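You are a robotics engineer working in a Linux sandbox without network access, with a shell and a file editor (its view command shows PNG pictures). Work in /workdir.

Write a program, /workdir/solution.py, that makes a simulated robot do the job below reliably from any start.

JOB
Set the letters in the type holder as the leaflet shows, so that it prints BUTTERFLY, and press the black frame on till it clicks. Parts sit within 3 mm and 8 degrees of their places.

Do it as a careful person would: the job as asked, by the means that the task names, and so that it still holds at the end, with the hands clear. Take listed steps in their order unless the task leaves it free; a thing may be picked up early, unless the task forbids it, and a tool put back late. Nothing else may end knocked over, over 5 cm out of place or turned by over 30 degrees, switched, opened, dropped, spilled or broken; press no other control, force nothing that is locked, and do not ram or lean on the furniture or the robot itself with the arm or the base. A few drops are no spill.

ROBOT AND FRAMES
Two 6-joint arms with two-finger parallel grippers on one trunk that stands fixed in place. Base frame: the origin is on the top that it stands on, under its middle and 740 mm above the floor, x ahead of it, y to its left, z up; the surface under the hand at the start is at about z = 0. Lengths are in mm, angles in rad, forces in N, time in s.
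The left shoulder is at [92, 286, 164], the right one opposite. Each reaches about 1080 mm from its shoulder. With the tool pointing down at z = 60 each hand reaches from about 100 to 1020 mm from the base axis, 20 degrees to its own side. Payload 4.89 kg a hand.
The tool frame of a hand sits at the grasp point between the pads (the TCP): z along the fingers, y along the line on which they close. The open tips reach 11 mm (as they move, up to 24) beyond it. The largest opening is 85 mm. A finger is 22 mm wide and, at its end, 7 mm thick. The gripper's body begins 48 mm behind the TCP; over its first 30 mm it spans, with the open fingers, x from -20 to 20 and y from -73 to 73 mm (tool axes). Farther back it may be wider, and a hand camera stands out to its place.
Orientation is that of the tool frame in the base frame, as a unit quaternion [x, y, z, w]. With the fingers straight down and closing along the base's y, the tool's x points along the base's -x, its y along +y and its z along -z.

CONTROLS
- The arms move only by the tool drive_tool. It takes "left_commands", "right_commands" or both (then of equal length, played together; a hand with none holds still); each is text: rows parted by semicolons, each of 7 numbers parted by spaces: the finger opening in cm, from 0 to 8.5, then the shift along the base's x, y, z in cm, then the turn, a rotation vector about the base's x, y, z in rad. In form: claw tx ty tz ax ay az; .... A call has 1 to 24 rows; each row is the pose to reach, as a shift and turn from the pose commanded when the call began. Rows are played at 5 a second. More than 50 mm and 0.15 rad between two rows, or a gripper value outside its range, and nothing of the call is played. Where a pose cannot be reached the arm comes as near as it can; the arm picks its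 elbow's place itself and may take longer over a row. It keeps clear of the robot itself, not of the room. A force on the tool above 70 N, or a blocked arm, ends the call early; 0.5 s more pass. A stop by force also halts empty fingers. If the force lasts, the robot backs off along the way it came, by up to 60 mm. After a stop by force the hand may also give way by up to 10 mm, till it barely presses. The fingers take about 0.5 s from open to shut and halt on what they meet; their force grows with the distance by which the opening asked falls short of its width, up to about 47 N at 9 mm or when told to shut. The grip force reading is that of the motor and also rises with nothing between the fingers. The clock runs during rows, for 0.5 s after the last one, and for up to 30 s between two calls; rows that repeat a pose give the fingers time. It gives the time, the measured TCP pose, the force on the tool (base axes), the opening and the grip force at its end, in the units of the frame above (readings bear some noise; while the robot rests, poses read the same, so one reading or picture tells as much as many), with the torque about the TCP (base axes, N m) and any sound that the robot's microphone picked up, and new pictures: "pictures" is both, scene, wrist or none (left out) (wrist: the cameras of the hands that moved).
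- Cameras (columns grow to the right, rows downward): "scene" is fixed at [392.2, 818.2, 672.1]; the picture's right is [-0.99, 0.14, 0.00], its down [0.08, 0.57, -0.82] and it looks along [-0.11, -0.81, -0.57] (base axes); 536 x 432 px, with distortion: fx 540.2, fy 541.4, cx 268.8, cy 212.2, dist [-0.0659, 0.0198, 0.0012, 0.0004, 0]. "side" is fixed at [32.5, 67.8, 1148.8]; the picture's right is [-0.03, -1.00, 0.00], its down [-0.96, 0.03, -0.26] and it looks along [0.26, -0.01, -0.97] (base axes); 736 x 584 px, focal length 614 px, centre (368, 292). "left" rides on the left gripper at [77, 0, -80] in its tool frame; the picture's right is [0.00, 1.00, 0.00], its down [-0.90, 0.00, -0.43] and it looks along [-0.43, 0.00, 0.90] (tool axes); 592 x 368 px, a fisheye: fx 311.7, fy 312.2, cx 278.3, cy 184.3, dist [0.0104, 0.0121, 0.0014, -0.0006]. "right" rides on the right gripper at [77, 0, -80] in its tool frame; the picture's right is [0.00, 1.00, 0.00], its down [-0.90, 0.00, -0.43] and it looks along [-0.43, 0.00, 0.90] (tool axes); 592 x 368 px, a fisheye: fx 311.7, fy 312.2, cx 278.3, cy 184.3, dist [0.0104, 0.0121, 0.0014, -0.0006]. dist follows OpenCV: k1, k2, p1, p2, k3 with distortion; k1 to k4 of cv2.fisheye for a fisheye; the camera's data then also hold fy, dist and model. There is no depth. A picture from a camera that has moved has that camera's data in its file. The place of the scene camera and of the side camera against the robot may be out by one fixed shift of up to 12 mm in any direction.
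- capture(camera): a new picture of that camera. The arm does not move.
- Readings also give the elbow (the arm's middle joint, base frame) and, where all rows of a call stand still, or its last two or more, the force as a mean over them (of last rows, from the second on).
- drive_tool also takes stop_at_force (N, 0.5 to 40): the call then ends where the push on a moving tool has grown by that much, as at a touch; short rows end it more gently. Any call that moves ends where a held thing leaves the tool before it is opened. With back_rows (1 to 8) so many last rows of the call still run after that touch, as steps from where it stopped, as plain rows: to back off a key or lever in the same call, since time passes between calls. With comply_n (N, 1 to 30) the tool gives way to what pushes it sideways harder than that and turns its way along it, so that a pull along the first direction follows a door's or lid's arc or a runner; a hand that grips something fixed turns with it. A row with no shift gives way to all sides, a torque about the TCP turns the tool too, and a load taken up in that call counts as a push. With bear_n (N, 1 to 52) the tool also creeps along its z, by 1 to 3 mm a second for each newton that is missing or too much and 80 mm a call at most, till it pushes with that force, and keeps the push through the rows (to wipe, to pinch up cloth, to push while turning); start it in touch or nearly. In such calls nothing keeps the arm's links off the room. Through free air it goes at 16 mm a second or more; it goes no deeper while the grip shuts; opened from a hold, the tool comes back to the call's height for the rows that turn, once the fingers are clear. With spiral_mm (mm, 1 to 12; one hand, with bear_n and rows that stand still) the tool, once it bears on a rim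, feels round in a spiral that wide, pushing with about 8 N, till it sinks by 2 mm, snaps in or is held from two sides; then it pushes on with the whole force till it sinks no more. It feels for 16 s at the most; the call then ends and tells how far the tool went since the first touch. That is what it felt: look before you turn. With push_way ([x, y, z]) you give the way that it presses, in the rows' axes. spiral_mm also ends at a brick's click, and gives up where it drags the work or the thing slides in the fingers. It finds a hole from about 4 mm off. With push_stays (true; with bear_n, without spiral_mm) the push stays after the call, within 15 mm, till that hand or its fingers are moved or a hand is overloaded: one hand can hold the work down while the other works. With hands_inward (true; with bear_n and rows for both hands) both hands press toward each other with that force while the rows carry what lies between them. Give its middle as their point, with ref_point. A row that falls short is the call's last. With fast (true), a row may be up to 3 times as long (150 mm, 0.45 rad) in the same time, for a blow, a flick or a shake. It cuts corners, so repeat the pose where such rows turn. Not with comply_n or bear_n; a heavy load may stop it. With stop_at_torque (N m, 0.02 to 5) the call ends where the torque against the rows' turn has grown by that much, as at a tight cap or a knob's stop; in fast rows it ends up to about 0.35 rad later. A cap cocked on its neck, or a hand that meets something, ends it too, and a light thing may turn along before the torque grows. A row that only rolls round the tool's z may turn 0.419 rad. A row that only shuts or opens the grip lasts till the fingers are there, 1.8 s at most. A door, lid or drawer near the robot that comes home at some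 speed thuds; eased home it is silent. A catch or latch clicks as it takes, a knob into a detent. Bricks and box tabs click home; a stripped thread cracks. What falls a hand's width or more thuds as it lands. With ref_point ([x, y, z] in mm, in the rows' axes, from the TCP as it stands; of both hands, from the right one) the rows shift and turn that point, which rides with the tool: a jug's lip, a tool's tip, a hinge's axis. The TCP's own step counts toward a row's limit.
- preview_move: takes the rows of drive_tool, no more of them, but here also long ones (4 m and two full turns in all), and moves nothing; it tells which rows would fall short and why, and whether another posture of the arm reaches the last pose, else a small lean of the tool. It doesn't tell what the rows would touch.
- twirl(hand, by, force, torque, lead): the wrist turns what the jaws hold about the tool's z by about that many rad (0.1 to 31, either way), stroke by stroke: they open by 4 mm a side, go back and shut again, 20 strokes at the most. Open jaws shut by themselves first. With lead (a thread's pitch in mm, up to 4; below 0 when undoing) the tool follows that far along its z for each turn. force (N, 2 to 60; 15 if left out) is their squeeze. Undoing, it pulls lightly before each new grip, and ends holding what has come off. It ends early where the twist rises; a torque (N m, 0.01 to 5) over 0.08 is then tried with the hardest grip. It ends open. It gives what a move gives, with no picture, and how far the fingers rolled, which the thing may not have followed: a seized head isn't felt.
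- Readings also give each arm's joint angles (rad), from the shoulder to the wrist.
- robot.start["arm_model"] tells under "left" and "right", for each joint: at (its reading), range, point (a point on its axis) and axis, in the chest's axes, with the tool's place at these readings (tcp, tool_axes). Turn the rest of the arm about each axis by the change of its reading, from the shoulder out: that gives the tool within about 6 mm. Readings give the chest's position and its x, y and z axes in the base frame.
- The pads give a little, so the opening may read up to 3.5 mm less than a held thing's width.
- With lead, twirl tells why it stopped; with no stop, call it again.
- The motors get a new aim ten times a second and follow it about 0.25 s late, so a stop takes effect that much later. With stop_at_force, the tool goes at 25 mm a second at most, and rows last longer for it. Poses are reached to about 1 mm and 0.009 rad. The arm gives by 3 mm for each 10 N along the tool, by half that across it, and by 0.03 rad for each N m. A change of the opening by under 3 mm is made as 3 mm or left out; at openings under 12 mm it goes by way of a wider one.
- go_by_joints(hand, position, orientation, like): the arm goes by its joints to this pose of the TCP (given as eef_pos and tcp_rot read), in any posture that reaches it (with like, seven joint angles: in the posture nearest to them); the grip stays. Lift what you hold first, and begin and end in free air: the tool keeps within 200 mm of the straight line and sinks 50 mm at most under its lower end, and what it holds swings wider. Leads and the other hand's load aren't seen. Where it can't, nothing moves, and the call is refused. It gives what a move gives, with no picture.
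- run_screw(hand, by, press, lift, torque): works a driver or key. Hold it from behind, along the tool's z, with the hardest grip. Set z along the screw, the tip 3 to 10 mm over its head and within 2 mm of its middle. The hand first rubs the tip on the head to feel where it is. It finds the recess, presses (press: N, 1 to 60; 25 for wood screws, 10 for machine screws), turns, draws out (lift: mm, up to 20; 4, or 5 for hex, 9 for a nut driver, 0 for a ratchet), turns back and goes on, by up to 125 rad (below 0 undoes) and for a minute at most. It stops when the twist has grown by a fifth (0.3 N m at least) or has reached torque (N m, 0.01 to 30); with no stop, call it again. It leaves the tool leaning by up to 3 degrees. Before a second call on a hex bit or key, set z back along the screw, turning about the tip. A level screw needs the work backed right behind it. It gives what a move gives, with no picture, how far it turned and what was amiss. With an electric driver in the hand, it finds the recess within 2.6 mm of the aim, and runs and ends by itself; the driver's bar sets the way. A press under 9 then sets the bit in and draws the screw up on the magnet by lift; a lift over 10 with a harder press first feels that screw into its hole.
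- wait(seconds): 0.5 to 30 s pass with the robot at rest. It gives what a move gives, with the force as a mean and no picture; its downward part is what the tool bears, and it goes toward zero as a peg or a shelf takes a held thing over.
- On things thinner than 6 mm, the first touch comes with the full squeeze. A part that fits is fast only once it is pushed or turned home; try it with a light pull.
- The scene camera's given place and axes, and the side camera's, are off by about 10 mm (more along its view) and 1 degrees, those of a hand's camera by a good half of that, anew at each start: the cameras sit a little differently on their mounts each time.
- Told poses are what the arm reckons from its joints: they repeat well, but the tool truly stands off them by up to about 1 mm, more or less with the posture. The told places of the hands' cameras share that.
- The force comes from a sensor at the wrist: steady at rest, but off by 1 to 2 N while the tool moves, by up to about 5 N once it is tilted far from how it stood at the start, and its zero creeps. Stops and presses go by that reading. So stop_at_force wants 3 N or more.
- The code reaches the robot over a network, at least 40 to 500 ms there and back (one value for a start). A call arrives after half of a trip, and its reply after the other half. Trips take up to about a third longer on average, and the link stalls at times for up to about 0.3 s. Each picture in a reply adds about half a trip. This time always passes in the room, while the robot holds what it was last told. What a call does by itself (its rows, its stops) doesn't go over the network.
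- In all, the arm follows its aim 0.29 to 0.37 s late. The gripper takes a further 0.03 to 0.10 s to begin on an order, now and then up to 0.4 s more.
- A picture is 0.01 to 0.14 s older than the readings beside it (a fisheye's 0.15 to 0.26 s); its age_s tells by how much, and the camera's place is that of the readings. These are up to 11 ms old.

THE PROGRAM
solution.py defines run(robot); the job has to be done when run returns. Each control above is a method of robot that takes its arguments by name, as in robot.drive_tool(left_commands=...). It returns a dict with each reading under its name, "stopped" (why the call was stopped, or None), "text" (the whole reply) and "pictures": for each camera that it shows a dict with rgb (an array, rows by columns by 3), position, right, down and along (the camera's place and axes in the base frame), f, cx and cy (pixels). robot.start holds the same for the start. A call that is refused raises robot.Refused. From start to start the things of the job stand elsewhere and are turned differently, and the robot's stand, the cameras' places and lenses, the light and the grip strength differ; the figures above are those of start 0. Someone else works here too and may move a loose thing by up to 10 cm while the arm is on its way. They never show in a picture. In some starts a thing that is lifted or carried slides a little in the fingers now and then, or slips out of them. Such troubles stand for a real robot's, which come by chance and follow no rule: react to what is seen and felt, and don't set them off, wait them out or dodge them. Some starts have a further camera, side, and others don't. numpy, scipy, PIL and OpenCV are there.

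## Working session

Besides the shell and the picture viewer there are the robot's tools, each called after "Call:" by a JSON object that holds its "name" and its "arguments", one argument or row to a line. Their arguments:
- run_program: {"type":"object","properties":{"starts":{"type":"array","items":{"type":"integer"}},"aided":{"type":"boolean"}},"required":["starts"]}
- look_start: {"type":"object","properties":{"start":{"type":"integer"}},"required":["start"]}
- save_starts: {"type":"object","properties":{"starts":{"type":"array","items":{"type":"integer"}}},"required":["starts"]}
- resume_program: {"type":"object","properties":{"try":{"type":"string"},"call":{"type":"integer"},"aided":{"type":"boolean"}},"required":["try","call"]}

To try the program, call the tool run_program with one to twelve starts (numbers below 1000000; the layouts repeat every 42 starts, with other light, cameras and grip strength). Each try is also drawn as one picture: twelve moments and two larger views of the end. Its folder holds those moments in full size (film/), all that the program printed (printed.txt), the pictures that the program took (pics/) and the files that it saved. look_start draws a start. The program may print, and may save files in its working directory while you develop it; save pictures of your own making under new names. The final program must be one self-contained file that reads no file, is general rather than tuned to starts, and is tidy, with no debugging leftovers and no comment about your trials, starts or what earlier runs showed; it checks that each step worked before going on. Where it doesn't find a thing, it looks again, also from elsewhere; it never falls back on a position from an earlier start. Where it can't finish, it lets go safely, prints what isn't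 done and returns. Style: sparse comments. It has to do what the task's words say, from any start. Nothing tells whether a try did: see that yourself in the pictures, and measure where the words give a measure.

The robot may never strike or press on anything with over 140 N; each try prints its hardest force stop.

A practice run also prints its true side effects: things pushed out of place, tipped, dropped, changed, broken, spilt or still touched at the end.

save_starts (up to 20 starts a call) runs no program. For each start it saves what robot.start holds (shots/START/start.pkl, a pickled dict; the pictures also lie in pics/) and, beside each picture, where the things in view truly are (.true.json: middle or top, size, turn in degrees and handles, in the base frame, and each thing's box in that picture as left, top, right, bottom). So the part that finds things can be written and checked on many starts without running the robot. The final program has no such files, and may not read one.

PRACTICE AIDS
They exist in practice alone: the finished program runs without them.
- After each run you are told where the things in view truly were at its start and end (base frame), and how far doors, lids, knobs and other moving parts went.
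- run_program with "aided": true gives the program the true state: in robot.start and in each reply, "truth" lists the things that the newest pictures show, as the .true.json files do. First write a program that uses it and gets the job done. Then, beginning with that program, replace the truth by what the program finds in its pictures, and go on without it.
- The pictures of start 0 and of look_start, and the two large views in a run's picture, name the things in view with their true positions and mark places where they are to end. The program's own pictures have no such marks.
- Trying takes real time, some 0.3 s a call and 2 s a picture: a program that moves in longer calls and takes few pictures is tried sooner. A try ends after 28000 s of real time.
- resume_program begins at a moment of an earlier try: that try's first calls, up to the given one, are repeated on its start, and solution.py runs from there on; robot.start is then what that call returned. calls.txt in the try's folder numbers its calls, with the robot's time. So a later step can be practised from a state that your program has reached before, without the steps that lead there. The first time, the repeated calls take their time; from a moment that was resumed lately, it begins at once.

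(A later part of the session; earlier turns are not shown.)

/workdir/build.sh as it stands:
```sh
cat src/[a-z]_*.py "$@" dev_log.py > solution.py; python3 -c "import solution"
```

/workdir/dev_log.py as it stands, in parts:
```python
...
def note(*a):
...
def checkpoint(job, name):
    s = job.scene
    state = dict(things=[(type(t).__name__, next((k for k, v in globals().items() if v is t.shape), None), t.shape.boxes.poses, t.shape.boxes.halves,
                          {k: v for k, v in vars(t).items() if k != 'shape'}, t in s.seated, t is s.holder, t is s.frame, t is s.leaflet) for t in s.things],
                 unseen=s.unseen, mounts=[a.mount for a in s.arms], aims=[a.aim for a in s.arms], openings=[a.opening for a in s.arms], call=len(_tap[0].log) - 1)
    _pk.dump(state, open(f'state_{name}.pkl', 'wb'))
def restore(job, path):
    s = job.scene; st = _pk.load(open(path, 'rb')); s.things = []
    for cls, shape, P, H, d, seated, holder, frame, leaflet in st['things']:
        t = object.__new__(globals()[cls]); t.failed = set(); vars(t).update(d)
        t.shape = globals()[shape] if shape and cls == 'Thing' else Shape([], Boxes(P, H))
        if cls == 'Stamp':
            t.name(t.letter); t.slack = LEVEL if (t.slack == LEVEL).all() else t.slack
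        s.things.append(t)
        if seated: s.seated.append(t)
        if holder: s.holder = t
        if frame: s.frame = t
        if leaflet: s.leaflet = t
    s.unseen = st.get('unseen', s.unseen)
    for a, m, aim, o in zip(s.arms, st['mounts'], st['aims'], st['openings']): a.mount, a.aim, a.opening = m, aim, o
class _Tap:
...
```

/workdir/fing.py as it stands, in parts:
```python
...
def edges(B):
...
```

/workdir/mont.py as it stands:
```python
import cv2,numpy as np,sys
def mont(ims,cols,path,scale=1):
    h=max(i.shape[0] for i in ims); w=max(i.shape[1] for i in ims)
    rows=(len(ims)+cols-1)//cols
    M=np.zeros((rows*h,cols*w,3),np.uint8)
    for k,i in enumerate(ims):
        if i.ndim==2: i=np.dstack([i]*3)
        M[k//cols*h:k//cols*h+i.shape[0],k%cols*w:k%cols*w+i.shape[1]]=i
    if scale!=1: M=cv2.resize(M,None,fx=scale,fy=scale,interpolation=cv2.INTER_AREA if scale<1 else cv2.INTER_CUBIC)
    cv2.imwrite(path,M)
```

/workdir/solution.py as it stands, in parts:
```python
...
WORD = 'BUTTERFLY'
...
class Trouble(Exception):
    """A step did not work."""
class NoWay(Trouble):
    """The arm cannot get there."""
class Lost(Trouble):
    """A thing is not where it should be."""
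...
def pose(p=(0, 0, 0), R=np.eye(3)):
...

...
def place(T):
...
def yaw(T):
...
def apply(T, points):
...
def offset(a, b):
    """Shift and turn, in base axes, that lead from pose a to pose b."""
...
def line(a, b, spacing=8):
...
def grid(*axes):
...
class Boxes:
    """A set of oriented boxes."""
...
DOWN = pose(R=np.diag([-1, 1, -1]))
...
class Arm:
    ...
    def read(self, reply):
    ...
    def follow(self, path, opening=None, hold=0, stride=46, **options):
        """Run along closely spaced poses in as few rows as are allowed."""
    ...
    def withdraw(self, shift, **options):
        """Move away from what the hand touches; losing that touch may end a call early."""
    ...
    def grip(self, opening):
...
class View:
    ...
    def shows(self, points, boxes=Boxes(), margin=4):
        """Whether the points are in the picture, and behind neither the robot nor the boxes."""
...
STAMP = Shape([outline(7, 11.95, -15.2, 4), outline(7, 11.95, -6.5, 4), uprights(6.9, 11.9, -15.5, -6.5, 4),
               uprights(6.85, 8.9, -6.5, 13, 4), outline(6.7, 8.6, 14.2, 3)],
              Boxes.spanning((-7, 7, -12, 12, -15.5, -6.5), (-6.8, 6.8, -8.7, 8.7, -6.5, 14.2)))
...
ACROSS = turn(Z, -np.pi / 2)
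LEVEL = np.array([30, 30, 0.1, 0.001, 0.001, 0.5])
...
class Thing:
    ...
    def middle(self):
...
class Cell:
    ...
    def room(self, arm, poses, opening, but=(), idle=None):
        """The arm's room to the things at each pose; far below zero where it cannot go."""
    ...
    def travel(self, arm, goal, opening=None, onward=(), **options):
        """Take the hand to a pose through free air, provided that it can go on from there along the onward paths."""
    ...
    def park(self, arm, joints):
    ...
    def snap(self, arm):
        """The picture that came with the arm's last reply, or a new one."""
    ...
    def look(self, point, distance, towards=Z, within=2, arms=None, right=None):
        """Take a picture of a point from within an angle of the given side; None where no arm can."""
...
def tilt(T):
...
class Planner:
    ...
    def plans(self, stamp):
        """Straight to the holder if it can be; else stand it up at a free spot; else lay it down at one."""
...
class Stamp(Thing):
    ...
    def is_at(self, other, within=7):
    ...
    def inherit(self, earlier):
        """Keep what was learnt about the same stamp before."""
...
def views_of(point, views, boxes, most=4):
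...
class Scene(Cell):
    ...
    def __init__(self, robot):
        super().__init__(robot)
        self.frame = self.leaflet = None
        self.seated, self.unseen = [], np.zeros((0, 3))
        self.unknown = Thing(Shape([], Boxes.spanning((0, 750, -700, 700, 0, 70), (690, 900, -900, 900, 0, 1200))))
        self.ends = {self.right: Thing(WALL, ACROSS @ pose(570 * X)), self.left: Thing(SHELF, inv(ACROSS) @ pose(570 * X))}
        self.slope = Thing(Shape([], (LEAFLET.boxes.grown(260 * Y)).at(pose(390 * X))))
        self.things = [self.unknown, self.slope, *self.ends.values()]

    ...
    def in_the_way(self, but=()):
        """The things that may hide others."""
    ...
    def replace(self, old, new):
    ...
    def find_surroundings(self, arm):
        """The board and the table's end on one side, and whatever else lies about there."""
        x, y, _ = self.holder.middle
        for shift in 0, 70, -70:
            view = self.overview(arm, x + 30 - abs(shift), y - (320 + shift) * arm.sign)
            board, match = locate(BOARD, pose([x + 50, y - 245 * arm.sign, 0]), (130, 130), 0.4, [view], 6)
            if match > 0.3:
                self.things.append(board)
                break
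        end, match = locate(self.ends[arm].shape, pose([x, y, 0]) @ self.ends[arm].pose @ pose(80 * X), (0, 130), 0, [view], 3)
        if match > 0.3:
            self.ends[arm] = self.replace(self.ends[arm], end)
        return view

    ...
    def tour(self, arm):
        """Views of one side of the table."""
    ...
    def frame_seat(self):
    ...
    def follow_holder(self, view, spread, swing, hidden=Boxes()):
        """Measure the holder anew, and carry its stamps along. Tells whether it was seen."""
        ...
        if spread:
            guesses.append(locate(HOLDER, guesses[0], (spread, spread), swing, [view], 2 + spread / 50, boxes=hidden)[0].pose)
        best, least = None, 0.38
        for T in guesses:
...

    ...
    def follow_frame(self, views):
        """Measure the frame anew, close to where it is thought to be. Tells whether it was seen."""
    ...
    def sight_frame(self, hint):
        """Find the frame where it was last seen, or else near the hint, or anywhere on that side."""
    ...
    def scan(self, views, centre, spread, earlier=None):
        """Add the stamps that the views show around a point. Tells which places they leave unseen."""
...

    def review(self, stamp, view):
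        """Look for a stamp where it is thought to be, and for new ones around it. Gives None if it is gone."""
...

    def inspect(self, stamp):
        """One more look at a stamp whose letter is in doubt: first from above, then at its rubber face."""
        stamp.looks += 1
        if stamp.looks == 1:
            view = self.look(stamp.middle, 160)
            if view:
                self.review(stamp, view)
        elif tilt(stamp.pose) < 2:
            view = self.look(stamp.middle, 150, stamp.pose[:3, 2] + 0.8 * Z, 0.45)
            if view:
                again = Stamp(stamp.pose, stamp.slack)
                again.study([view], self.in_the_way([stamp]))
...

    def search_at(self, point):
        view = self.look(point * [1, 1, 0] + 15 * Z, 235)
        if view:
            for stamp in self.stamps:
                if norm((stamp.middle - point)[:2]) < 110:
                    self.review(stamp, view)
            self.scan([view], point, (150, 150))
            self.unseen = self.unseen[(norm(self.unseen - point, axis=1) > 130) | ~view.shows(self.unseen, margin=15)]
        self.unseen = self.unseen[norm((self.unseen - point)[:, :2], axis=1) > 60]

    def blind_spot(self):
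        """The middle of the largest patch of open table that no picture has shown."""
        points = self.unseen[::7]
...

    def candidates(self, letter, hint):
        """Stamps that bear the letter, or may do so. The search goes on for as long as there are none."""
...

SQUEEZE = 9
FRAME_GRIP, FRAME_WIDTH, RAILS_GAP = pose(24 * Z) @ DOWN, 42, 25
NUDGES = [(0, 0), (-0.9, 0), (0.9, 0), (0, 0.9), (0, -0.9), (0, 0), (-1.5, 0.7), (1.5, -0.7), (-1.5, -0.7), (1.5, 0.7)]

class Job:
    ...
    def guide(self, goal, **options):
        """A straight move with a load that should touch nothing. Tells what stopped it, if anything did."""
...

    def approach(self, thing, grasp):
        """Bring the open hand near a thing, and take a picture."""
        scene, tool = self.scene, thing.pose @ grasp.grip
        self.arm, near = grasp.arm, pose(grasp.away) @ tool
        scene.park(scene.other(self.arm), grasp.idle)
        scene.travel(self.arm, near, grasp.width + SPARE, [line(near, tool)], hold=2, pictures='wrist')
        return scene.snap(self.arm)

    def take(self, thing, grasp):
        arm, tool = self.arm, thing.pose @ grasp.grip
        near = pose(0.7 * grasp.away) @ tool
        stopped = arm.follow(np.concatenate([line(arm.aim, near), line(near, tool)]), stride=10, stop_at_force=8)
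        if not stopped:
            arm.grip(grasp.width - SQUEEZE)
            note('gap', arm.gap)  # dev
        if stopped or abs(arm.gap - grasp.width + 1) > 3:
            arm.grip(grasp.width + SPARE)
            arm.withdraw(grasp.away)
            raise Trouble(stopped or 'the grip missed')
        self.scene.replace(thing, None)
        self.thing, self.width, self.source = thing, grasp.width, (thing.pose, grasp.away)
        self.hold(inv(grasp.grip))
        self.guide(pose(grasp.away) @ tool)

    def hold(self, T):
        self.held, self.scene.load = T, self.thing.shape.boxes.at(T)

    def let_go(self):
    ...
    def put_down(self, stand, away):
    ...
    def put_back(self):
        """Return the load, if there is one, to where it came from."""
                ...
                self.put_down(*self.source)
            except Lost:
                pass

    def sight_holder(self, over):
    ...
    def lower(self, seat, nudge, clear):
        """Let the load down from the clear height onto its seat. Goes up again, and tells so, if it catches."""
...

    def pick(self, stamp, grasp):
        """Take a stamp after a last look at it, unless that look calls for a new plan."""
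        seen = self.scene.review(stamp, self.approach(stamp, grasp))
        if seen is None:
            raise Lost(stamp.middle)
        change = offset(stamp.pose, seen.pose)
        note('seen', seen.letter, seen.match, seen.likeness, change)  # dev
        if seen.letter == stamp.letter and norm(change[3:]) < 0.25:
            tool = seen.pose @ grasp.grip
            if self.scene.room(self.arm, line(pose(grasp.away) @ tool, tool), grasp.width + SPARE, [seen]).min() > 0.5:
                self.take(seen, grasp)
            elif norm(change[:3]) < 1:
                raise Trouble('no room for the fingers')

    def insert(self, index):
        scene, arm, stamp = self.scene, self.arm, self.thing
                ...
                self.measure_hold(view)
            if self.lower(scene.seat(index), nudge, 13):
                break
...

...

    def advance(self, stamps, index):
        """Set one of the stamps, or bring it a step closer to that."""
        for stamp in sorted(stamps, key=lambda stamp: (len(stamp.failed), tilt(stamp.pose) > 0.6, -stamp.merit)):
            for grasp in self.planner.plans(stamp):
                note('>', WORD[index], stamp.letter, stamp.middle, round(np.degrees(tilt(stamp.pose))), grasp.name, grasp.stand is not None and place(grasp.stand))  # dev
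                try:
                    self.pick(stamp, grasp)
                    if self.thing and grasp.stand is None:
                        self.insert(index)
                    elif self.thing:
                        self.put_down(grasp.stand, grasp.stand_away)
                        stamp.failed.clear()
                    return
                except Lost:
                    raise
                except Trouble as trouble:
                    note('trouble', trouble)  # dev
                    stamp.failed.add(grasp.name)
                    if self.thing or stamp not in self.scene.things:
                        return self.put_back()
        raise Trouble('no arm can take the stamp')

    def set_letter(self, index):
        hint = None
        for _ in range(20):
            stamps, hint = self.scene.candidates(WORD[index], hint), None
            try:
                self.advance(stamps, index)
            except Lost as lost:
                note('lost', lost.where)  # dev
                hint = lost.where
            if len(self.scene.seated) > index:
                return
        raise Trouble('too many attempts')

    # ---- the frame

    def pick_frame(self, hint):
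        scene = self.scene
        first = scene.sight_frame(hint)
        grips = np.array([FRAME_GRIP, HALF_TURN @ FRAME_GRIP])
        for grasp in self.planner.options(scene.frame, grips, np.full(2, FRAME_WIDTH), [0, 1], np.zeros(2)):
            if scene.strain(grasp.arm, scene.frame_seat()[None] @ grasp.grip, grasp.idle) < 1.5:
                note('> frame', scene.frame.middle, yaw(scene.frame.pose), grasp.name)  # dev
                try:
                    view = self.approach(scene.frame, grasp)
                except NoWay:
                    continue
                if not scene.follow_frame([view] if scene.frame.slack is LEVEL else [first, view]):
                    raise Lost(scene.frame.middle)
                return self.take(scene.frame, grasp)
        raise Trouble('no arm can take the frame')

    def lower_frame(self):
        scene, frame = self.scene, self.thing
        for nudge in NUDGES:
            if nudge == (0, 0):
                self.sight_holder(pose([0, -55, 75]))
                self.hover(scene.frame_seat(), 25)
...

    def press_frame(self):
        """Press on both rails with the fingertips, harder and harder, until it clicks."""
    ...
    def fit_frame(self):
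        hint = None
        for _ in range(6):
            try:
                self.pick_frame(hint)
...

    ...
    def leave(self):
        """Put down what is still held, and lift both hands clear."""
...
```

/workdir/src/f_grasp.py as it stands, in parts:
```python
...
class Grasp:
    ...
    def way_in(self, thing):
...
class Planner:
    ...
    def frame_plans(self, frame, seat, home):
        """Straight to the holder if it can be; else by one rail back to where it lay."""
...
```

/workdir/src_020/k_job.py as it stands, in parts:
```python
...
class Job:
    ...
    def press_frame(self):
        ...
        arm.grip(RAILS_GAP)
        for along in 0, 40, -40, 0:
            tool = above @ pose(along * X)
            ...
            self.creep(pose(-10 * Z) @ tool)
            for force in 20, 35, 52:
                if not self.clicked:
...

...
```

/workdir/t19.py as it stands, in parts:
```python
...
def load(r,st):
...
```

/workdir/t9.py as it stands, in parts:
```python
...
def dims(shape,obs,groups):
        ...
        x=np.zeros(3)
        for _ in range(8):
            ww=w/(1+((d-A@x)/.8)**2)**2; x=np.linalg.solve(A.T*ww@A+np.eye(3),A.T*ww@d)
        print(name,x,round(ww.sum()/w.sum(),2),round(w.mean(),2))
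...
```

```bash
cd /workdir; cat > ed.py <<'E'
def sub(f,a,b):
    s=open(f).read(); assert s.count(a)==1,(f,a,s.count(a)); open(f,'w').write(s.replace(a,b))
def between(f,a,b,new):
    s=open(f).read(); i=s.index(a); j=s.index(b,i) if b else len(s); open(f,'w').write(s[:i]+new+s[j:])
A,B,C,D,E,F,GF,I,J,K=['src/'+n+'.py' for n in 'a_geom b_arm c_view d_shapes e_cell f_grasp g_fit i_stamps j_scene k_job'.split()]
E
python3 - <<'E'
from ed import *
sub(J,"""        self.frame = self.leaflet = None
        self.seated, self.unseen = [], np.zeros((0, 3))
""","""        self.frame = self.frame_home = self.leaflet = None
        self.seated, self.leads, self.outskirts = [], [], []
""")
sub(J,"""        if match > 0.3:
            self.frame = self.replace(self.frame, frame)

    def seat(""","""        if match > 0.3:
            self.frame, self.frame_home = self.replace(self.frame, frame), frame.pose

    def seat(""")
sub(J,"best, least = None, 0.38","best, least = None, 0.38 if spread else 0.25")
between(J,"    def review(self","    def inspect(self",'''    def miss(self, point):
        """Note that a stamp has left this place."""
        self.leads.append(point)
        self.outskirts += list(point + grid([-100, 100], [-100, 100], [0]))

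    def review(self, stamp, view):
        """Look for a stamp where it is thought to be, and for new ones around it. Gives None if it is gone."""
        shown = view.shows(apply(stamp.pose, STAMP.edges[:, :3]), self.in_the_way([stamp])).mean()
        if shown < 0.4:
            return stamp
        self.things.remove(stamp)
        known = self.stamps
        self.scan([view], stamp.middle, (60, 60), stamp)
        near = [new for new in self.stamps if new not in known and norm(new.middle - stamp.middle) < 20]
        for new in near:
            if shown < 0.75 and new.is_at(stamp, 3):
                return self.replace(new, stamp)
            if new.is_at(stamp):
                new.inherit(stamp)
                return new
        if shown < 0.75 and not near:
            return self.replace(None, stamp)
        if stamp.merit > 0.55 and not near:
            self.miss(stamp.middle)
        return None

''')
between(J,"    def search_at(self","    def blind_spot(",'''    def search_at(self, point):
        view = self.look(point * [1, 1, 0] + 15 * Z, 235)
        if view:
            for stamp in self.stamps:
                if norm((stamp.middle - point)[:2]) < 110:
                    self.review(stamp, view)
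            self.scan([view], point, (150, 150))
            self.unseen = self.unseen[(norm(self.unseen - point, axis=1) > 130) | ~view.shows(self.unseen, margin=15)]
        self.unseen = self.unseen[norm((self.unseen - point)[:, :2], axis=1) > 60]
        self.leads = [lead for lead in self.leads if norm((lead - point)[:2]) > 40]

''')
between(J,"    def candidates(self",None,'''    def candidates(self, letter):
        """Stamps that bear the letter, or may do so. The search goes on for as long as there are none."""
        tours = list(self.arms)
        for _ in range(60):
            least = 0.55 if self.outskirts or any(stamp.merit > 0.55 and not stamp.letter and stamp.looks < 4 for stamp in self.stamps) else 0
            likely = [stamp for stamp in self.stamps if stamp.merit > least]
            named = [stamp for stamp in self.stamps if stamp.letter == letter]
            doubtful = [stamp for stamp in likely if stamp.likeness < 0.8 and stamp.looks < 2]
            unread = [stamp for stamp in likely if not stamp.letter and stamp.match > 0.48 and stamp.looks < 4]
            if self.leads:
                self.search_at(self.leads[-1])
            elif named:
                return named
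            elif doubtful:
                self.inspect(max(doubtful, key=lambda stamp: stamp.merit - 0.1 * stamp.looks - bool(stamp.letter)))
            elif unread:
                return unread
            elif self.outskirts:
                self.search_at(self.outskirts.pop())
            elif self.blind_spot() is not None:
                self.search_at(self.blind_spot())
            elif tours:
                arm = tours.pop()
                views = self.tour(arm)
                self.things = [thing for thing in self.things if thing not in self.stamps or not views_of(thing.middle, views, Boxes())]
                self.scan(views, self.holder.middle - 200 * arm.sign * Y, (330, 320))
            else:
                break
            note('search', letter, ' '.join('%s%d,%d:%.2f' % (s.letter or '?', *s.middle[:2], s.merit) for s in self.stamps if s.likeness < 0.85 or s.letter == letter))  # dev
        raise Trouble(f'no stamp {letter} is to be seen')


''')
sub(J,"""        if stamp.looks == 1:
            view = self.look(stamp.middle, 160)
            if view:
                self.review(stamp, view)
        elif tilt(stamp.pose) < 2:
""","""        if stamp.looks == 1:
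            view = self.look(stamp.middle, 160)
            if view:
                self.review(stamp, view)
        elif tilt(stamp.pose) < 0.6 and not stamp.letter:
            self.things.remove(stamp)
        elif tilt(stamp.pose) < 2:
""")
sub(K,"FRAME_GRIP, FRAME_WIDTH, RAILS_GAP = pose(24 * Z) @ DOWN, 42, 25\n","RAILS_GAP = 25\n")
sub(K,"SQUEEZE = 9\nRAILS_GAP = 25\n","SQUEEZE, RAILS_GAP = 9, 25\n")
between(K,"    def approach(self","    def hold(self",'''    def approach(self, thing, grasp):
        """Bring the open hand near a thing, and take a picture."""
        scene, path = self.scene, grasp.way_in(thing)
        self.arm = grasp.arm
        if scene.room(self.arm, path, grasp.opening + 8, idle=grasp.idle).min() > 4:
            grasp.opening += 8
        scene.park(scene.other(self.arm), grasp.idle)
        scene.travel(self.arm, pose(grasp.away) @ grasp.tool(thing), grasp.opening, [path], hold=2, pictures='wrist')
        return scene.snap(self.arm)

    def take(self, thing, grasp):
        arm, tool = self.arm, grasp.tool(thing)
        near = pose(0.7 * grasp.away) @ tool
        stopped = arm.follow(np.concatenate([line(arm.aim, near), line(near, tool)]), stride=10, stop_at_force=8)
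        if not stopped:
            arm.grip(grasp.width - SQUEEZE)
            note('gap', arm.gap)  # dev
        if stopped or abs(arm.gap - grasp.width + 1) > 3:
            arm.grip(grasp.opening)
            arm.withdraw(grasp.away)
            raise Trouble(stopped or 'the grip missed')
        self.scene.replace(thing, None)
        self.thing, self.width, self.source = thing, grasp.width, (tool @ inv(grasp.grip), grasp.away)
        self.hold(inv(grasp.grip))
        self.guide(pose(grasp.away) @ tool)

''')
between(K,"    def pick(self","    def insert(self",'''    def pick(self, stamp, grasp):
        """Take a stamp after a last look at it, unless that look calls for a new plan."""
        seen = self.scene.review(stamp, self.approach(stamp, grasp))
        if seen:
            change = offset(stamp.pose, seen.pose)
            note('seen', seen.letter, seen.match, seen.likeness, change)  # dev
            if seen.letter == stamp.letter and norm(change[3:]) < 0.25:
                if self.scene.room(self.arm, grasp.way_in(seen), grasp.opening, [seen]).min() > 0.5:
                    self.take(seen, grasp)
                elif norm(change[:3]) < 1:
                    raise NoWay('no room for the fingers')

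''')
sub(K,"if self.lower(scene.seat(index), nudge, 13):","if self.lower(scene.seat(index) @ pose(-0.3 * X), nudge, 13):")
between(K,"    def advance(self","    # ---- the frame",'''    def advance(self, stamps, index):
        """Set one of the stamps, or bring it a step closer to that. Tells whether there was a way to try."""
        for stamp in sorted(stamps, key=lambda stamp: (len(stamp.failed), tilt(stamp.pose) > 0.6, -stamp.merit)):
            for grasp in self.planner.plans(stamp):
                note('>', WORD[index], stamp.letter, stamp.middle, round(np.degrees(tilt(stamp.pose))), grasp.name, grasp.stand is not None and place(grasp.stand))  # dev
                try:
                    self.pick(stamp, grasp)
                    if self.thing and grasp.stand is None:
                        self.insert(index)
                    elif self.thing:
                        self.put_down(grasp.stand, grasp.stand_away)
                        stamp.failed.clear()
                except Lost as lost:
                    note('lost', lost.where)  # dev
                    self.scene.miss(lost.where)
                except Trouble as trouble:
                    note('trouble', trouble)  # dev
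                    stamp.failed.add(grasp.name)
                    if isinstance(trouble, NoWay) and not self.thing and stamp in self.scene.things:
                        continue
                    self.put_back()
                    for other in self.scene.stamps:
                        other.looks += other.failed is stamp.failed
                    self.scene.leads.append(stamp.middle)
                return True
        return False

    def set_letter(self, index):
        stuck = 0
        for _ in range(25):
            stamps = self.scene.candidates(WORD[index])
            if not self.advance(stamps, index):
                stuck += 1
                if stuck > 3:
                    raise Trouble('no arm can take the stamp')
                for stamp in stamps:
                    stamp.failed.clear()
                    stamp.looks += 1
                    self.scene.leads.append(stamp.middle)
            if len(self.scene.seated) > index:
                return
        raise Trouble('too many attempts')

''')
between(K,"    def pick_frame(self","    def lower_frame(self",'''    def pick_frame(self, hint):
        """Take the frame for setting it. One that lies too close to other things goes back to its old place first."""
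        scene = self.scene
        first = scene.sight_frame(hint)
        home = scene.frame.pose if scene.frame_home is None else scene.frame_home
        for grasp in self.planner.frame_plans(scene.frame, scene.frame_seat(), home):
            note('> frame', scene.frame.middle, yaw(scene.frame.pose), grasp.name)  # dev
            try:
                view = self.approach(scene.frame, grasp)
            except NoWay:
                continue
            if not scene.follow_frame([view] if scene.frame.slack is LEVEL else [first, view]):
                raise Lost(scene.frame.middle)
            self.take(scene.frame, grasp)
            if grasp.stand is not None:
                scene.frame.slack = LEVEL
                self.put_down(grasp.stand, grasp.stand_away)
            return
        raise Trouble('no arm can take the frame')

''')
sub(K,"""                hint = None
                self.lower_frame()
                self.press_frame()
""","""                hint = None
                if self.thing:
                    self.lower_frame()
                    self.press_frame()
""")
sub(K,"for _ in range(6):\n            try:","for _ in range(8):\n            try:")
sub(K,"""            except Lost:
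                pass
""","""            except Lost as lost:
                self.scene.miss(lost.where)
""")
sub('dev_log.py',"unseen=s.unseen,","unseen=s.unseen, home=s.frame_home,")
sub('dev_log.py',"    s.unseen = st.get('unseen', s.unseen)\n","    s.unseen = st.get('unseen', s.unseen); s.frame_home = st.get('home', s.frame and s.frame.pose)\n")
E
cat > x_frame.py <<'E'
def run(robot):
    job = Job(robot); restore(job, '/workdir/runs/020_start85/state_8.pkl')
    for a in job.scene.arms: a.aim, a.opening = a.tcp, a.gap
    job.scene.frame = job.scene.replace(job.scene.frame, job.scene.frame)
    job.scene.frame.pose = pose([266.6, 51.8, 0]) @ ACROSS
    job.fit_frame(); job.leave()
E
python3 -m pyflakes solution.py 2>/dev/null | head; bash build.sh x_frame.py
```

```text
(no output)
```

Call:
{"name": "resume_program", "arguments": {
  "try": "020_start85",
  "call": 237
}}

```text
start 85: the program ran to its end; ended at 1225 s after 330 calls; force stops 2, the hardest at 87 N; side effects: none; picture: runs/021_start85/film.png
truly, at the start (base frame, mm): letter b stamp middle [308.0, 444.0, 19.0], turned 18.0 degrees; letter u stamp middle [93.0, -207.0, 15.0], turned -178.0 degrees; letter t stamp middle [84.0, 221.0, 15.0], turned 93.0 degrees; letter t stamp middle [270.0, -115.0, 23.0], turned -27.0 degrees; letter e stamp middle [363.0, 277.0, 23.0], turned 74.0 degrees; letter r stamp middle [199.0, 206.0, 23.0], turned -57.0 degrees; letter f stamp middle [143.0, -82.0, 11.0], turned 65.0 degrees; letter l stamp middle [206.0, 301.0, 23.0], turned 47.0 degrees; letter y stamp middle [331.0, 323.0, 23.0], turned 52.0 degrees; clamp frame middle [392.0, -220.0, 21.0], turned -92.0 degrees; stamp leaflet middle [568.0, 95.0, 133.0], turned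 -89.0 degrees; floral fabric middle [337.0, 580.0, 24.0], its own corners [[270.0, 670.0, 5.0], [211.0, 574.0, 0.0], [350.0, 491.0, 26.0], [460.0, 493.0, 1.0]], 23% lying open; letter a stamp middle [307.0, 378.0, 23.0], turned -90.0 degrees; letter board middle [307.0, 308.0, 4.0], turned -90.0 degrees; type holder middle [267.0, 53.0, 16.0], turned -90.0 degrees; letter p stamp middle [307.0, 238.0, 23.0], turned -83.0 degrees
truly, at the end (base frame, mm): letter b stamp middle [272.0, -10.0, 37.0], turned -91.0 degrees; letter u stamp middle [273.0, 7.0, 37.0], turned -91.0 degrees; letter t stamp middle [273.0, 41.0, 37.0], turned -91.0 degrees; letter t stamp middle [273.0, 24.0, 37.0], turned -90.0 degrees; letter e stamp middle [274.0, 58.0, 37.0], turned -91.0 degrees; letter r stamp middle [274.0, 76.0, 37.0], turned -91.0 degrees; letter f stamp middle [274.0, 92.0, 37.0], turned -91.0 degrees; letter l stamp middle [274.0, 110.0, 37.0], turned -90.0 degrees; letter y stamp middle [274.0, 127.0, 37.0], turned -91.0 degrees; clamp frame middle [273.0, 58.0, 36.0], turned -91.0 degrees; type holder middle [273.0, 58.0, 16.0], turned -91.0 degrees; letter p stamp middle [307.0, 238.0, 23.0], turned -83.0 degrees; letter v stamp middle [300.0, -156.0, 23.0], turned -87.0 degrees; letter board middle [307.0, 308.0, 4.0], turned -90.0 degrees; type board middle [312.0, -216.0, 9.0], turned -92.0 degrees; stamp leaflet middle [568.0, 95.0, 133.0], turned -89.0 degrees
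Traceback (most recent call last):
  File "solution.py", line 1891, in run
    try: _run(t)
         ~~~~^^^
  File "solution.py", line 1847, in run
    job.fit_frame(); job.leave()
    ~~~~~~~~~~~~~^^
  File "solution.py", line 1808, in fit_frame
    raise Trouble('the frame does not click on')
<run_path>.Trouble: the frame does not click on

calls 331 real 1033 cpu 21
```

```bash
cd /workdir; cat runs/021_start85/notes.txt | cut -c1-150 | head -60
```

```text
1 620s frame 0.00 [-6. 10.  0.  0.  0.  0.]
2 622s frame search 0.67 [344.28  52.2   -0.33]
3 630s > frame [344.39  52.19   0.  ] -1.57 ('right', 0.7, 0, 0)
4 632s frame 0.81 [ 0.26  0.01 -0.03  0.   -0.   -0.  ]
6 636s gap 41.90
9 642s holder 0.74 [ 0.06  0.23 -0.89 -0.    0.    0.  ]
9 642s holder 0.74 [ 0.04  0.22 -0.86 -0.    0.    0.  ]
9 642s hold [0.82 0.82] [ 0.06  0.36 -1.5   0.01  0.    0.  ]
13 650s down (0, 0) [-0.55  0.45 -0.21]
19 660s press 20 [267.7  52.3  63.8] [-1.7 -5.3 19.2] 
20 662s press 35 [267.9  52.4  63.6] [-1.5 -9.4 36.9] 
21 664s STOP stopped in row 5 (right hand): the force on the tool passed its limit at 87 N (the reading
21 664s press 52 [267.6  53.   63.8] [0.2 0.  2.2] 
25 670s press 20 [267.9  93.3  63.6] [-1.9 -5.2 18.6] 
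26 672s press 35 [268.6  93.3  63.8] [-1.7 -8.5 33.4] 
27 674s press 52 [269.   93.5  63.7] [ -4.1 -12.5  50.6] 
29 676s STOP stopped in row 1 (right hand): the held thing left the tool; the commanded pose is now the
32 682s press 20 [266.6  11.7  63.7] [-3.2 -3.8 19.5] 
33 684s press 35 [267.9  12.6  63.8] [-3.3 -4.5 33.7] 
34 686s press 52 [268.1  12.7  63.7] [-2.9 -8.2 52. ] 
36 689s STOP stopped in row 1 (right hand): the held thing left the tool; the commanded pose is now the
39 694s press 20 [266.3  51.8  63.8] [-2.1 -5.  19.1] 
40 696s press 35 [267.   52.   63.8] [-3.5 -7.5 35.1] 
41 698s press 52 [267.3  52.2  63.7] [-4.8 -8.7 52.3] 
43 700s STOP stopped in row 1 (right hand): the held thing left the tool; the commanded pose is now the
44 703s frame 0.79 [ 0.38  1.02 -0.04 -0.    0.    0.  ]
44 703s > frame [267.25  53.1   31.36] -1.57 ('right', 0.7, 0, 0)
45 705s frame 0.69 [ 0.26  0.23  0.03 -0.    0.   -0.  ]
47 710s gap 41.90
49 714s holder 0.77 [ 0.78  1.3   0.22  0.   -0.   -0.  ]
49 714s holder 0.75 [ 0.98  1.28 -0.07 -0.    0.   -0.  ]
49 714s hold [0.77 0.77] [ 0.19  0.43  0.05  0.01 -0.01  0.  ]
53 722s down (0, 0) [-0.03 -0.04 -0.08]
59 732s press 20 [268.7  53.   63.6] [-0.7 -4.9 18.4] 
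60 735s press 35 [269.7  53.4  63.6] [ 1.6 -9.1 35.5] 
61 737s press 52 [270.2  53.5  63.5] [  0.6 -12.7  51.2] 
63 739s STOP stopped in row 1 (right hand): the held thing left the tool; the commanded pose is now the
66 744s press 20 [269.   93.   63.7] [-0.8 -5.3 19.9] 
67 746s press 35 [269.1  93.1  63.6] [ 0.2 -8.6 34.4] 
68 749s press 52 [269.8  93.2  63.4] [ -1.7 -12.5  51.7] 
73 756s press 20 [268.2  12.7  63.8] [-0.3 -4.2 18.6] 
74 758s press 35 [268.4  12.8  63.7] [-0.3 -8.4 36.6] 
75 761s press 52 [268.7  13.1  63.3] [ -1.8 -11.6  52.6] 
80 768s press 20 [268.9  53.7  63.8] [ 1.5 -5.5 19.8] 
81 770s press 35 [269.2  53.7  63.6] [ 0.4 -5.6 35.1] 
82 772s press 52 [269.5  54.   63.4] [-1.9 -9.3 50.7] 
85 777s frame 0.72 [-0.71  0.24 -0.03 -0.    0.    0.  ]
85 777s > frame [266.91  53.6   31.6 ] -1.57 ('right', 0.7, 0, 0)
86 779s frame 0.65 [-0.21 -0.18 -0.03  0.    0.   -0.  ]
88 783s gap 41.90
90 788s holder 0.78 [-0.12  1.54 -0.03 -0.    0.   -0.  ]
90 788s holder 0.75 [-0.12  1.55 -0.03 -0.    0.   -0.  ]
90 788s hold [0.83 0.83] [ 0.06  0.45 -0.11  0.    0.    0.01]
94 796s down (0, 0) [-0.32  0.33 -0.42]
100 805s press 20 [267.5  55.4  63.6] [-2.8 -5.8 20.8] 
101 808s press 35 [268.6  55.3  63.7] [-1.9 -5.5 34.3] 
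102 811s press 52 [269.1  55.4  63.5] [ -4.3 -10.2  53.6] 
104 813s STOP stopped in row 1 (right hand): the held thing left the tool; the commanded pose is now the
107 818s press 20 [268.2  95.4  63.7] [ 0.3 -2.3 19.3] 
108 820s press 35 [268.3  95.6  63.8] [-2.1 -6.2 33.8] 
```

View /workdir/runs/021_start85/film.png

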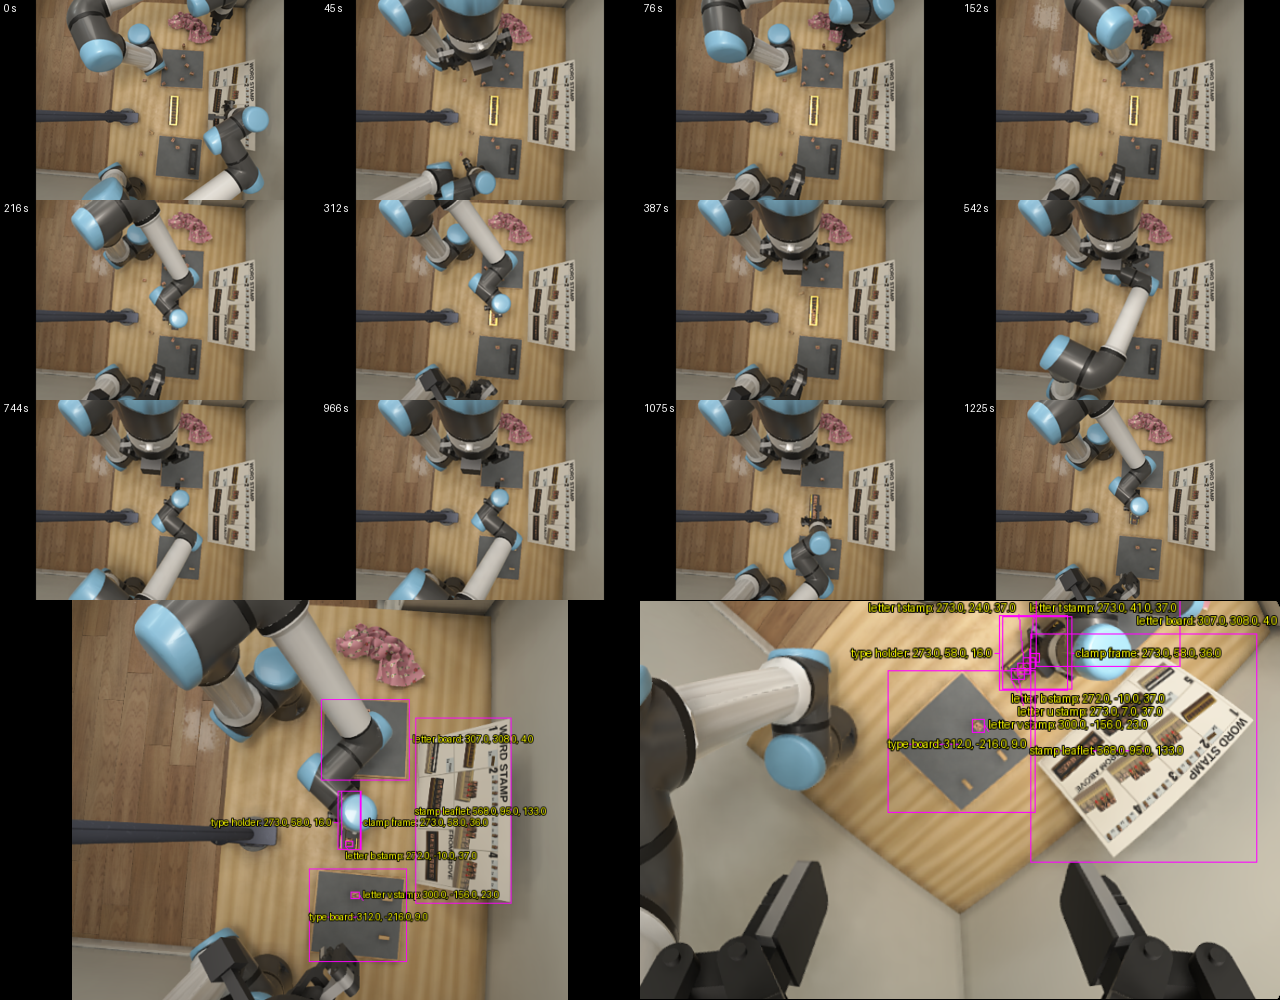

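```bash
cd /workdir; cat > solution.py <<'E'
def run(robot):
    r = robot.capture(camera='right')
    for t in r.get('truth') or []:
        if 'frame' in t['name']: print(t)
E
grep -h -A12 '"clamp frame"' shots/1/pics/000_scene.true.json | tr -d ' \n' | cut -c1-300
```

```text
{"time_s":0.0,"things":[{"name":"letterbstamp","centre":[308.0,444.0,19.0],"size":[14.0,24.0,31.0],"yaw":18.0,"tilt":23,"foot_top_z":[0.0,37.0],"box":[195,126,207,136]},{"name":"letterustamp","centre":[93.0,-207.0,15.0],"size":[14.0,24.0,31.0],"yaw":-178.0,"tilt":0,"foot_top_z":[0.0,31.0],"box":[325
```

Call:
{"name": "resume_program", "arguments": {
  "try": "020_start85",
  "call": 237,
  "aided": true
}}

```text
start 85: the program ran to its end; ended at 617 s after 1 calls; force stops 0; side effects: none; picture: runs/022_start85/film.png
truly, at the start (base frame, mm): letter b stamp middle [308.0, 444.0, 19.0], turned 18.0 degrees; letter u stamp middle [93.0, -207.0, 15.0], turned -178.0 degrees; letter t stamp middle [84.0, 221.0, 15.0], turned 93.0 degrees; letter t stamp middle [270.0, -115.0, 23.0], turned -27.0 degrees; letter e stamp middle [363.0, 277.0, 23.0], turned 74.0 degrees; letter r stamp middle [199.0, 206.0, 23.0], turned -57.0 degrees; letter f stamp middle [143.0, -82.0, 11.0], turned 65.0 degrees; letter l stamp middle [206.0, 301.0, 23.0], turned 47.0 degrees; letter y stamp middle [331.0, 323.0, 23.0], turned 52.0 degrees; clamp frame middle [392.0, -220.0, 21.0], turned -92.0 degrees; stamp leaflet middle [568.0, 95.0, 133.0], turned -89.0 degrees; floral fabric middle [337.0, 580.0, 24.0], its own corners [[270.0, 670.0, 5.0], [211.0, 574.0, 0.0], [350.0, 491.0, 26.0], [460.0, 493.0, 1.0]], 23% lying open; letter a stamp middle [307.0, 378.0, 23.0],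 turned -90.0 degrees; letter board middle [307.0, 308.0, 4.0], turned -90.0 degrees; type holder middle [267.0, 53.0, 16.0], turned -90.0 degrees; letter p stamp middle [307.0, 238.0, 23.0], turned -83.0 degrees
truly, at the end (base frame, mm): letter b stamp middle [267.0, -17.0, 37.0], turned -89.0 degrees; letter u stamp middle [267.0, 0.0, 37.0], turned -90.0 degrees; letter t stamp middle [266.0, 34.0, 37.0], turned -90.0 degrees; letter t stamp middle [267.0, 17.0, 37.0], turned -90.0 degrees; letter e stamp middle [267.0, 52.0, 37.0], turned -90.0 degrees; letter r stamp middle [267.0, 69.0, 37.0], turned -91.0 degrees; letter f stamp middle [267.0, 86.0, 37.0], turned -90.0 degrees; letter l stamp middle [267.0, 104.0, 37.0], turned -90.0 degrees; letter y stamp middle [267.0, 120.0, 37.0], turned -90.0 degrees; clamp frame middle [344.0, 52.0, 4.0], turned -90.0 degrees; type holder middle [267.0, 52.0, 16.0], turned -90.0 degrees; letter p stamp middle [307.0, 238.0, 23.0], turned -83.0 degrees; letter v stamp middle [300.0, -156.0, 23.0], turned -87.0 degrees; letter board middle [307.0, 308.0, 4.0], turned -90.0 degrees; type board middle [312.0, -216.0, 9.0], turned -92.0 degrees; stamp leaflet middle [568.0, 95.0, 133.0], turned -89.0 degrees
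{'name': 'clamp frame', 'centre': [344.0, 52.0, 4.0], 'size': [168.0, 42.0, 8.0], 'yaw': -90.0, 'tilt': 180, 'foot_top_z': [0.0, 8.0]}
```

```bash
cd /workdir; grep -h -E "press|HEARD" runs/020_start8[69]/notes.txt runs/020_start92/notes.txt | grep -v -i thud | cut -c1-110; python3 - <<'E'
from dev import *
L=pickle.load(open('runs/020_start85/log.pkl','rb')); M=pickle.load(open('runs/021_start85/log.pkl','rb'))
ims=[L[233][2]['pictures']['right']['rgb'],M[9][2]['pictures']['right']['rgb'],L[229][2]['pictures']['right']['rgb'],M[4][2]['pictures']['right']['rgb']]
ims=[cv2.resize((255*(i[:300,195:375,::-1]/255.)**.55).astype(np.uint8),None,fx=2,fy=2,interpolation=cv2.INTER_CUBIC) for i in ims]
mont(ims,4,'v/a.png')
E
```

```text
219 578s press 20 [316.9   3.4  64.4] [-2.9 -3.7 21.3] 
220 580s HEARD snap
220 580s press 35 [316.8   3.1  63.7] [-2.6 -9.4 34.6] snap
172 472s HEARD snap
172 472s press 20 [316.1   2.2  63.6] [-1.7 -4.7 21.3] snap
165 435s press 20 [268.6 -47.4  64.5] [ 4.2 -2.3 19.3] 
166 437s HEARD snap
166 437s press 35 [269.4 -47.5  63.5] [ 6.1 -7.2 33.9] snap
```

View /workdir/v/a.png

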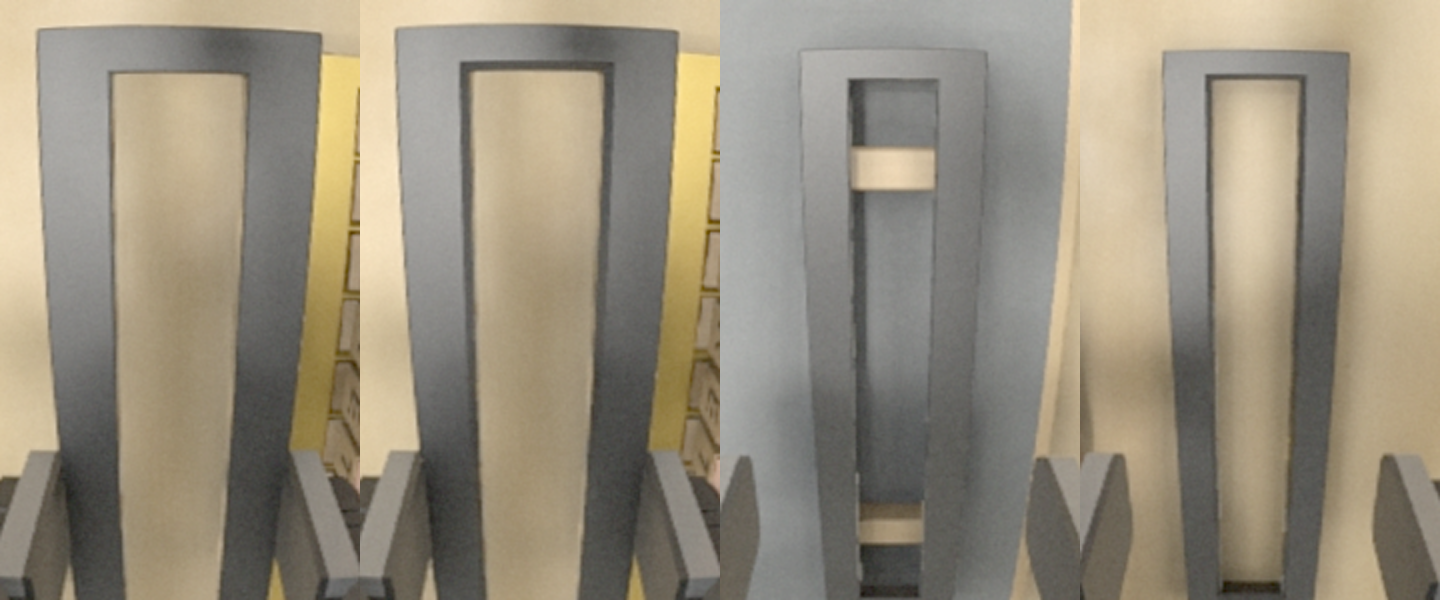

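```bash
cd /workdir; python3 - <<'E'
from ed import *
sub(K,"for along in 0, 40, -40, 0:","for along in 0, 40, -40:")
sub(K,"for force in 20, 35, 52:","for force in 20, 35, 48:")
E
bash build.sh; cat > nn.sh <<'E'
# brief notes of a run
grep -v -E "^[0-9]+ [0-9]+s (holder|hold|gap|seen|sits|down \(0, 0\) .* -?[0-3]\.[0-9 ]*\]$|put|press|frame 0)" runs/$1/notes.txt | sed 's/np.int64//; s/np.str_//; s/  */ /g' | cut -c1-${2:-150}
E
cat > odd.sh <<'E'
# only the unusual notes of the runs with this number
for d in runs/$1_*; do echo "== $(basename $d) $(head -c 150 $d/printed.txt | tr '\n' ' ')"; grep -E "survey|trouble|lost|STOP|SHORT|Trace|Error|left [0-9]|HEARD|down \([^0]|down \(0, [^0]" $d/notes.txt | grep -v "HEARD snap" | sed 's/  */ /g' | cut -c1-${2:-100} | head -${3:-12}; done
E
```

```text
(no output)
```

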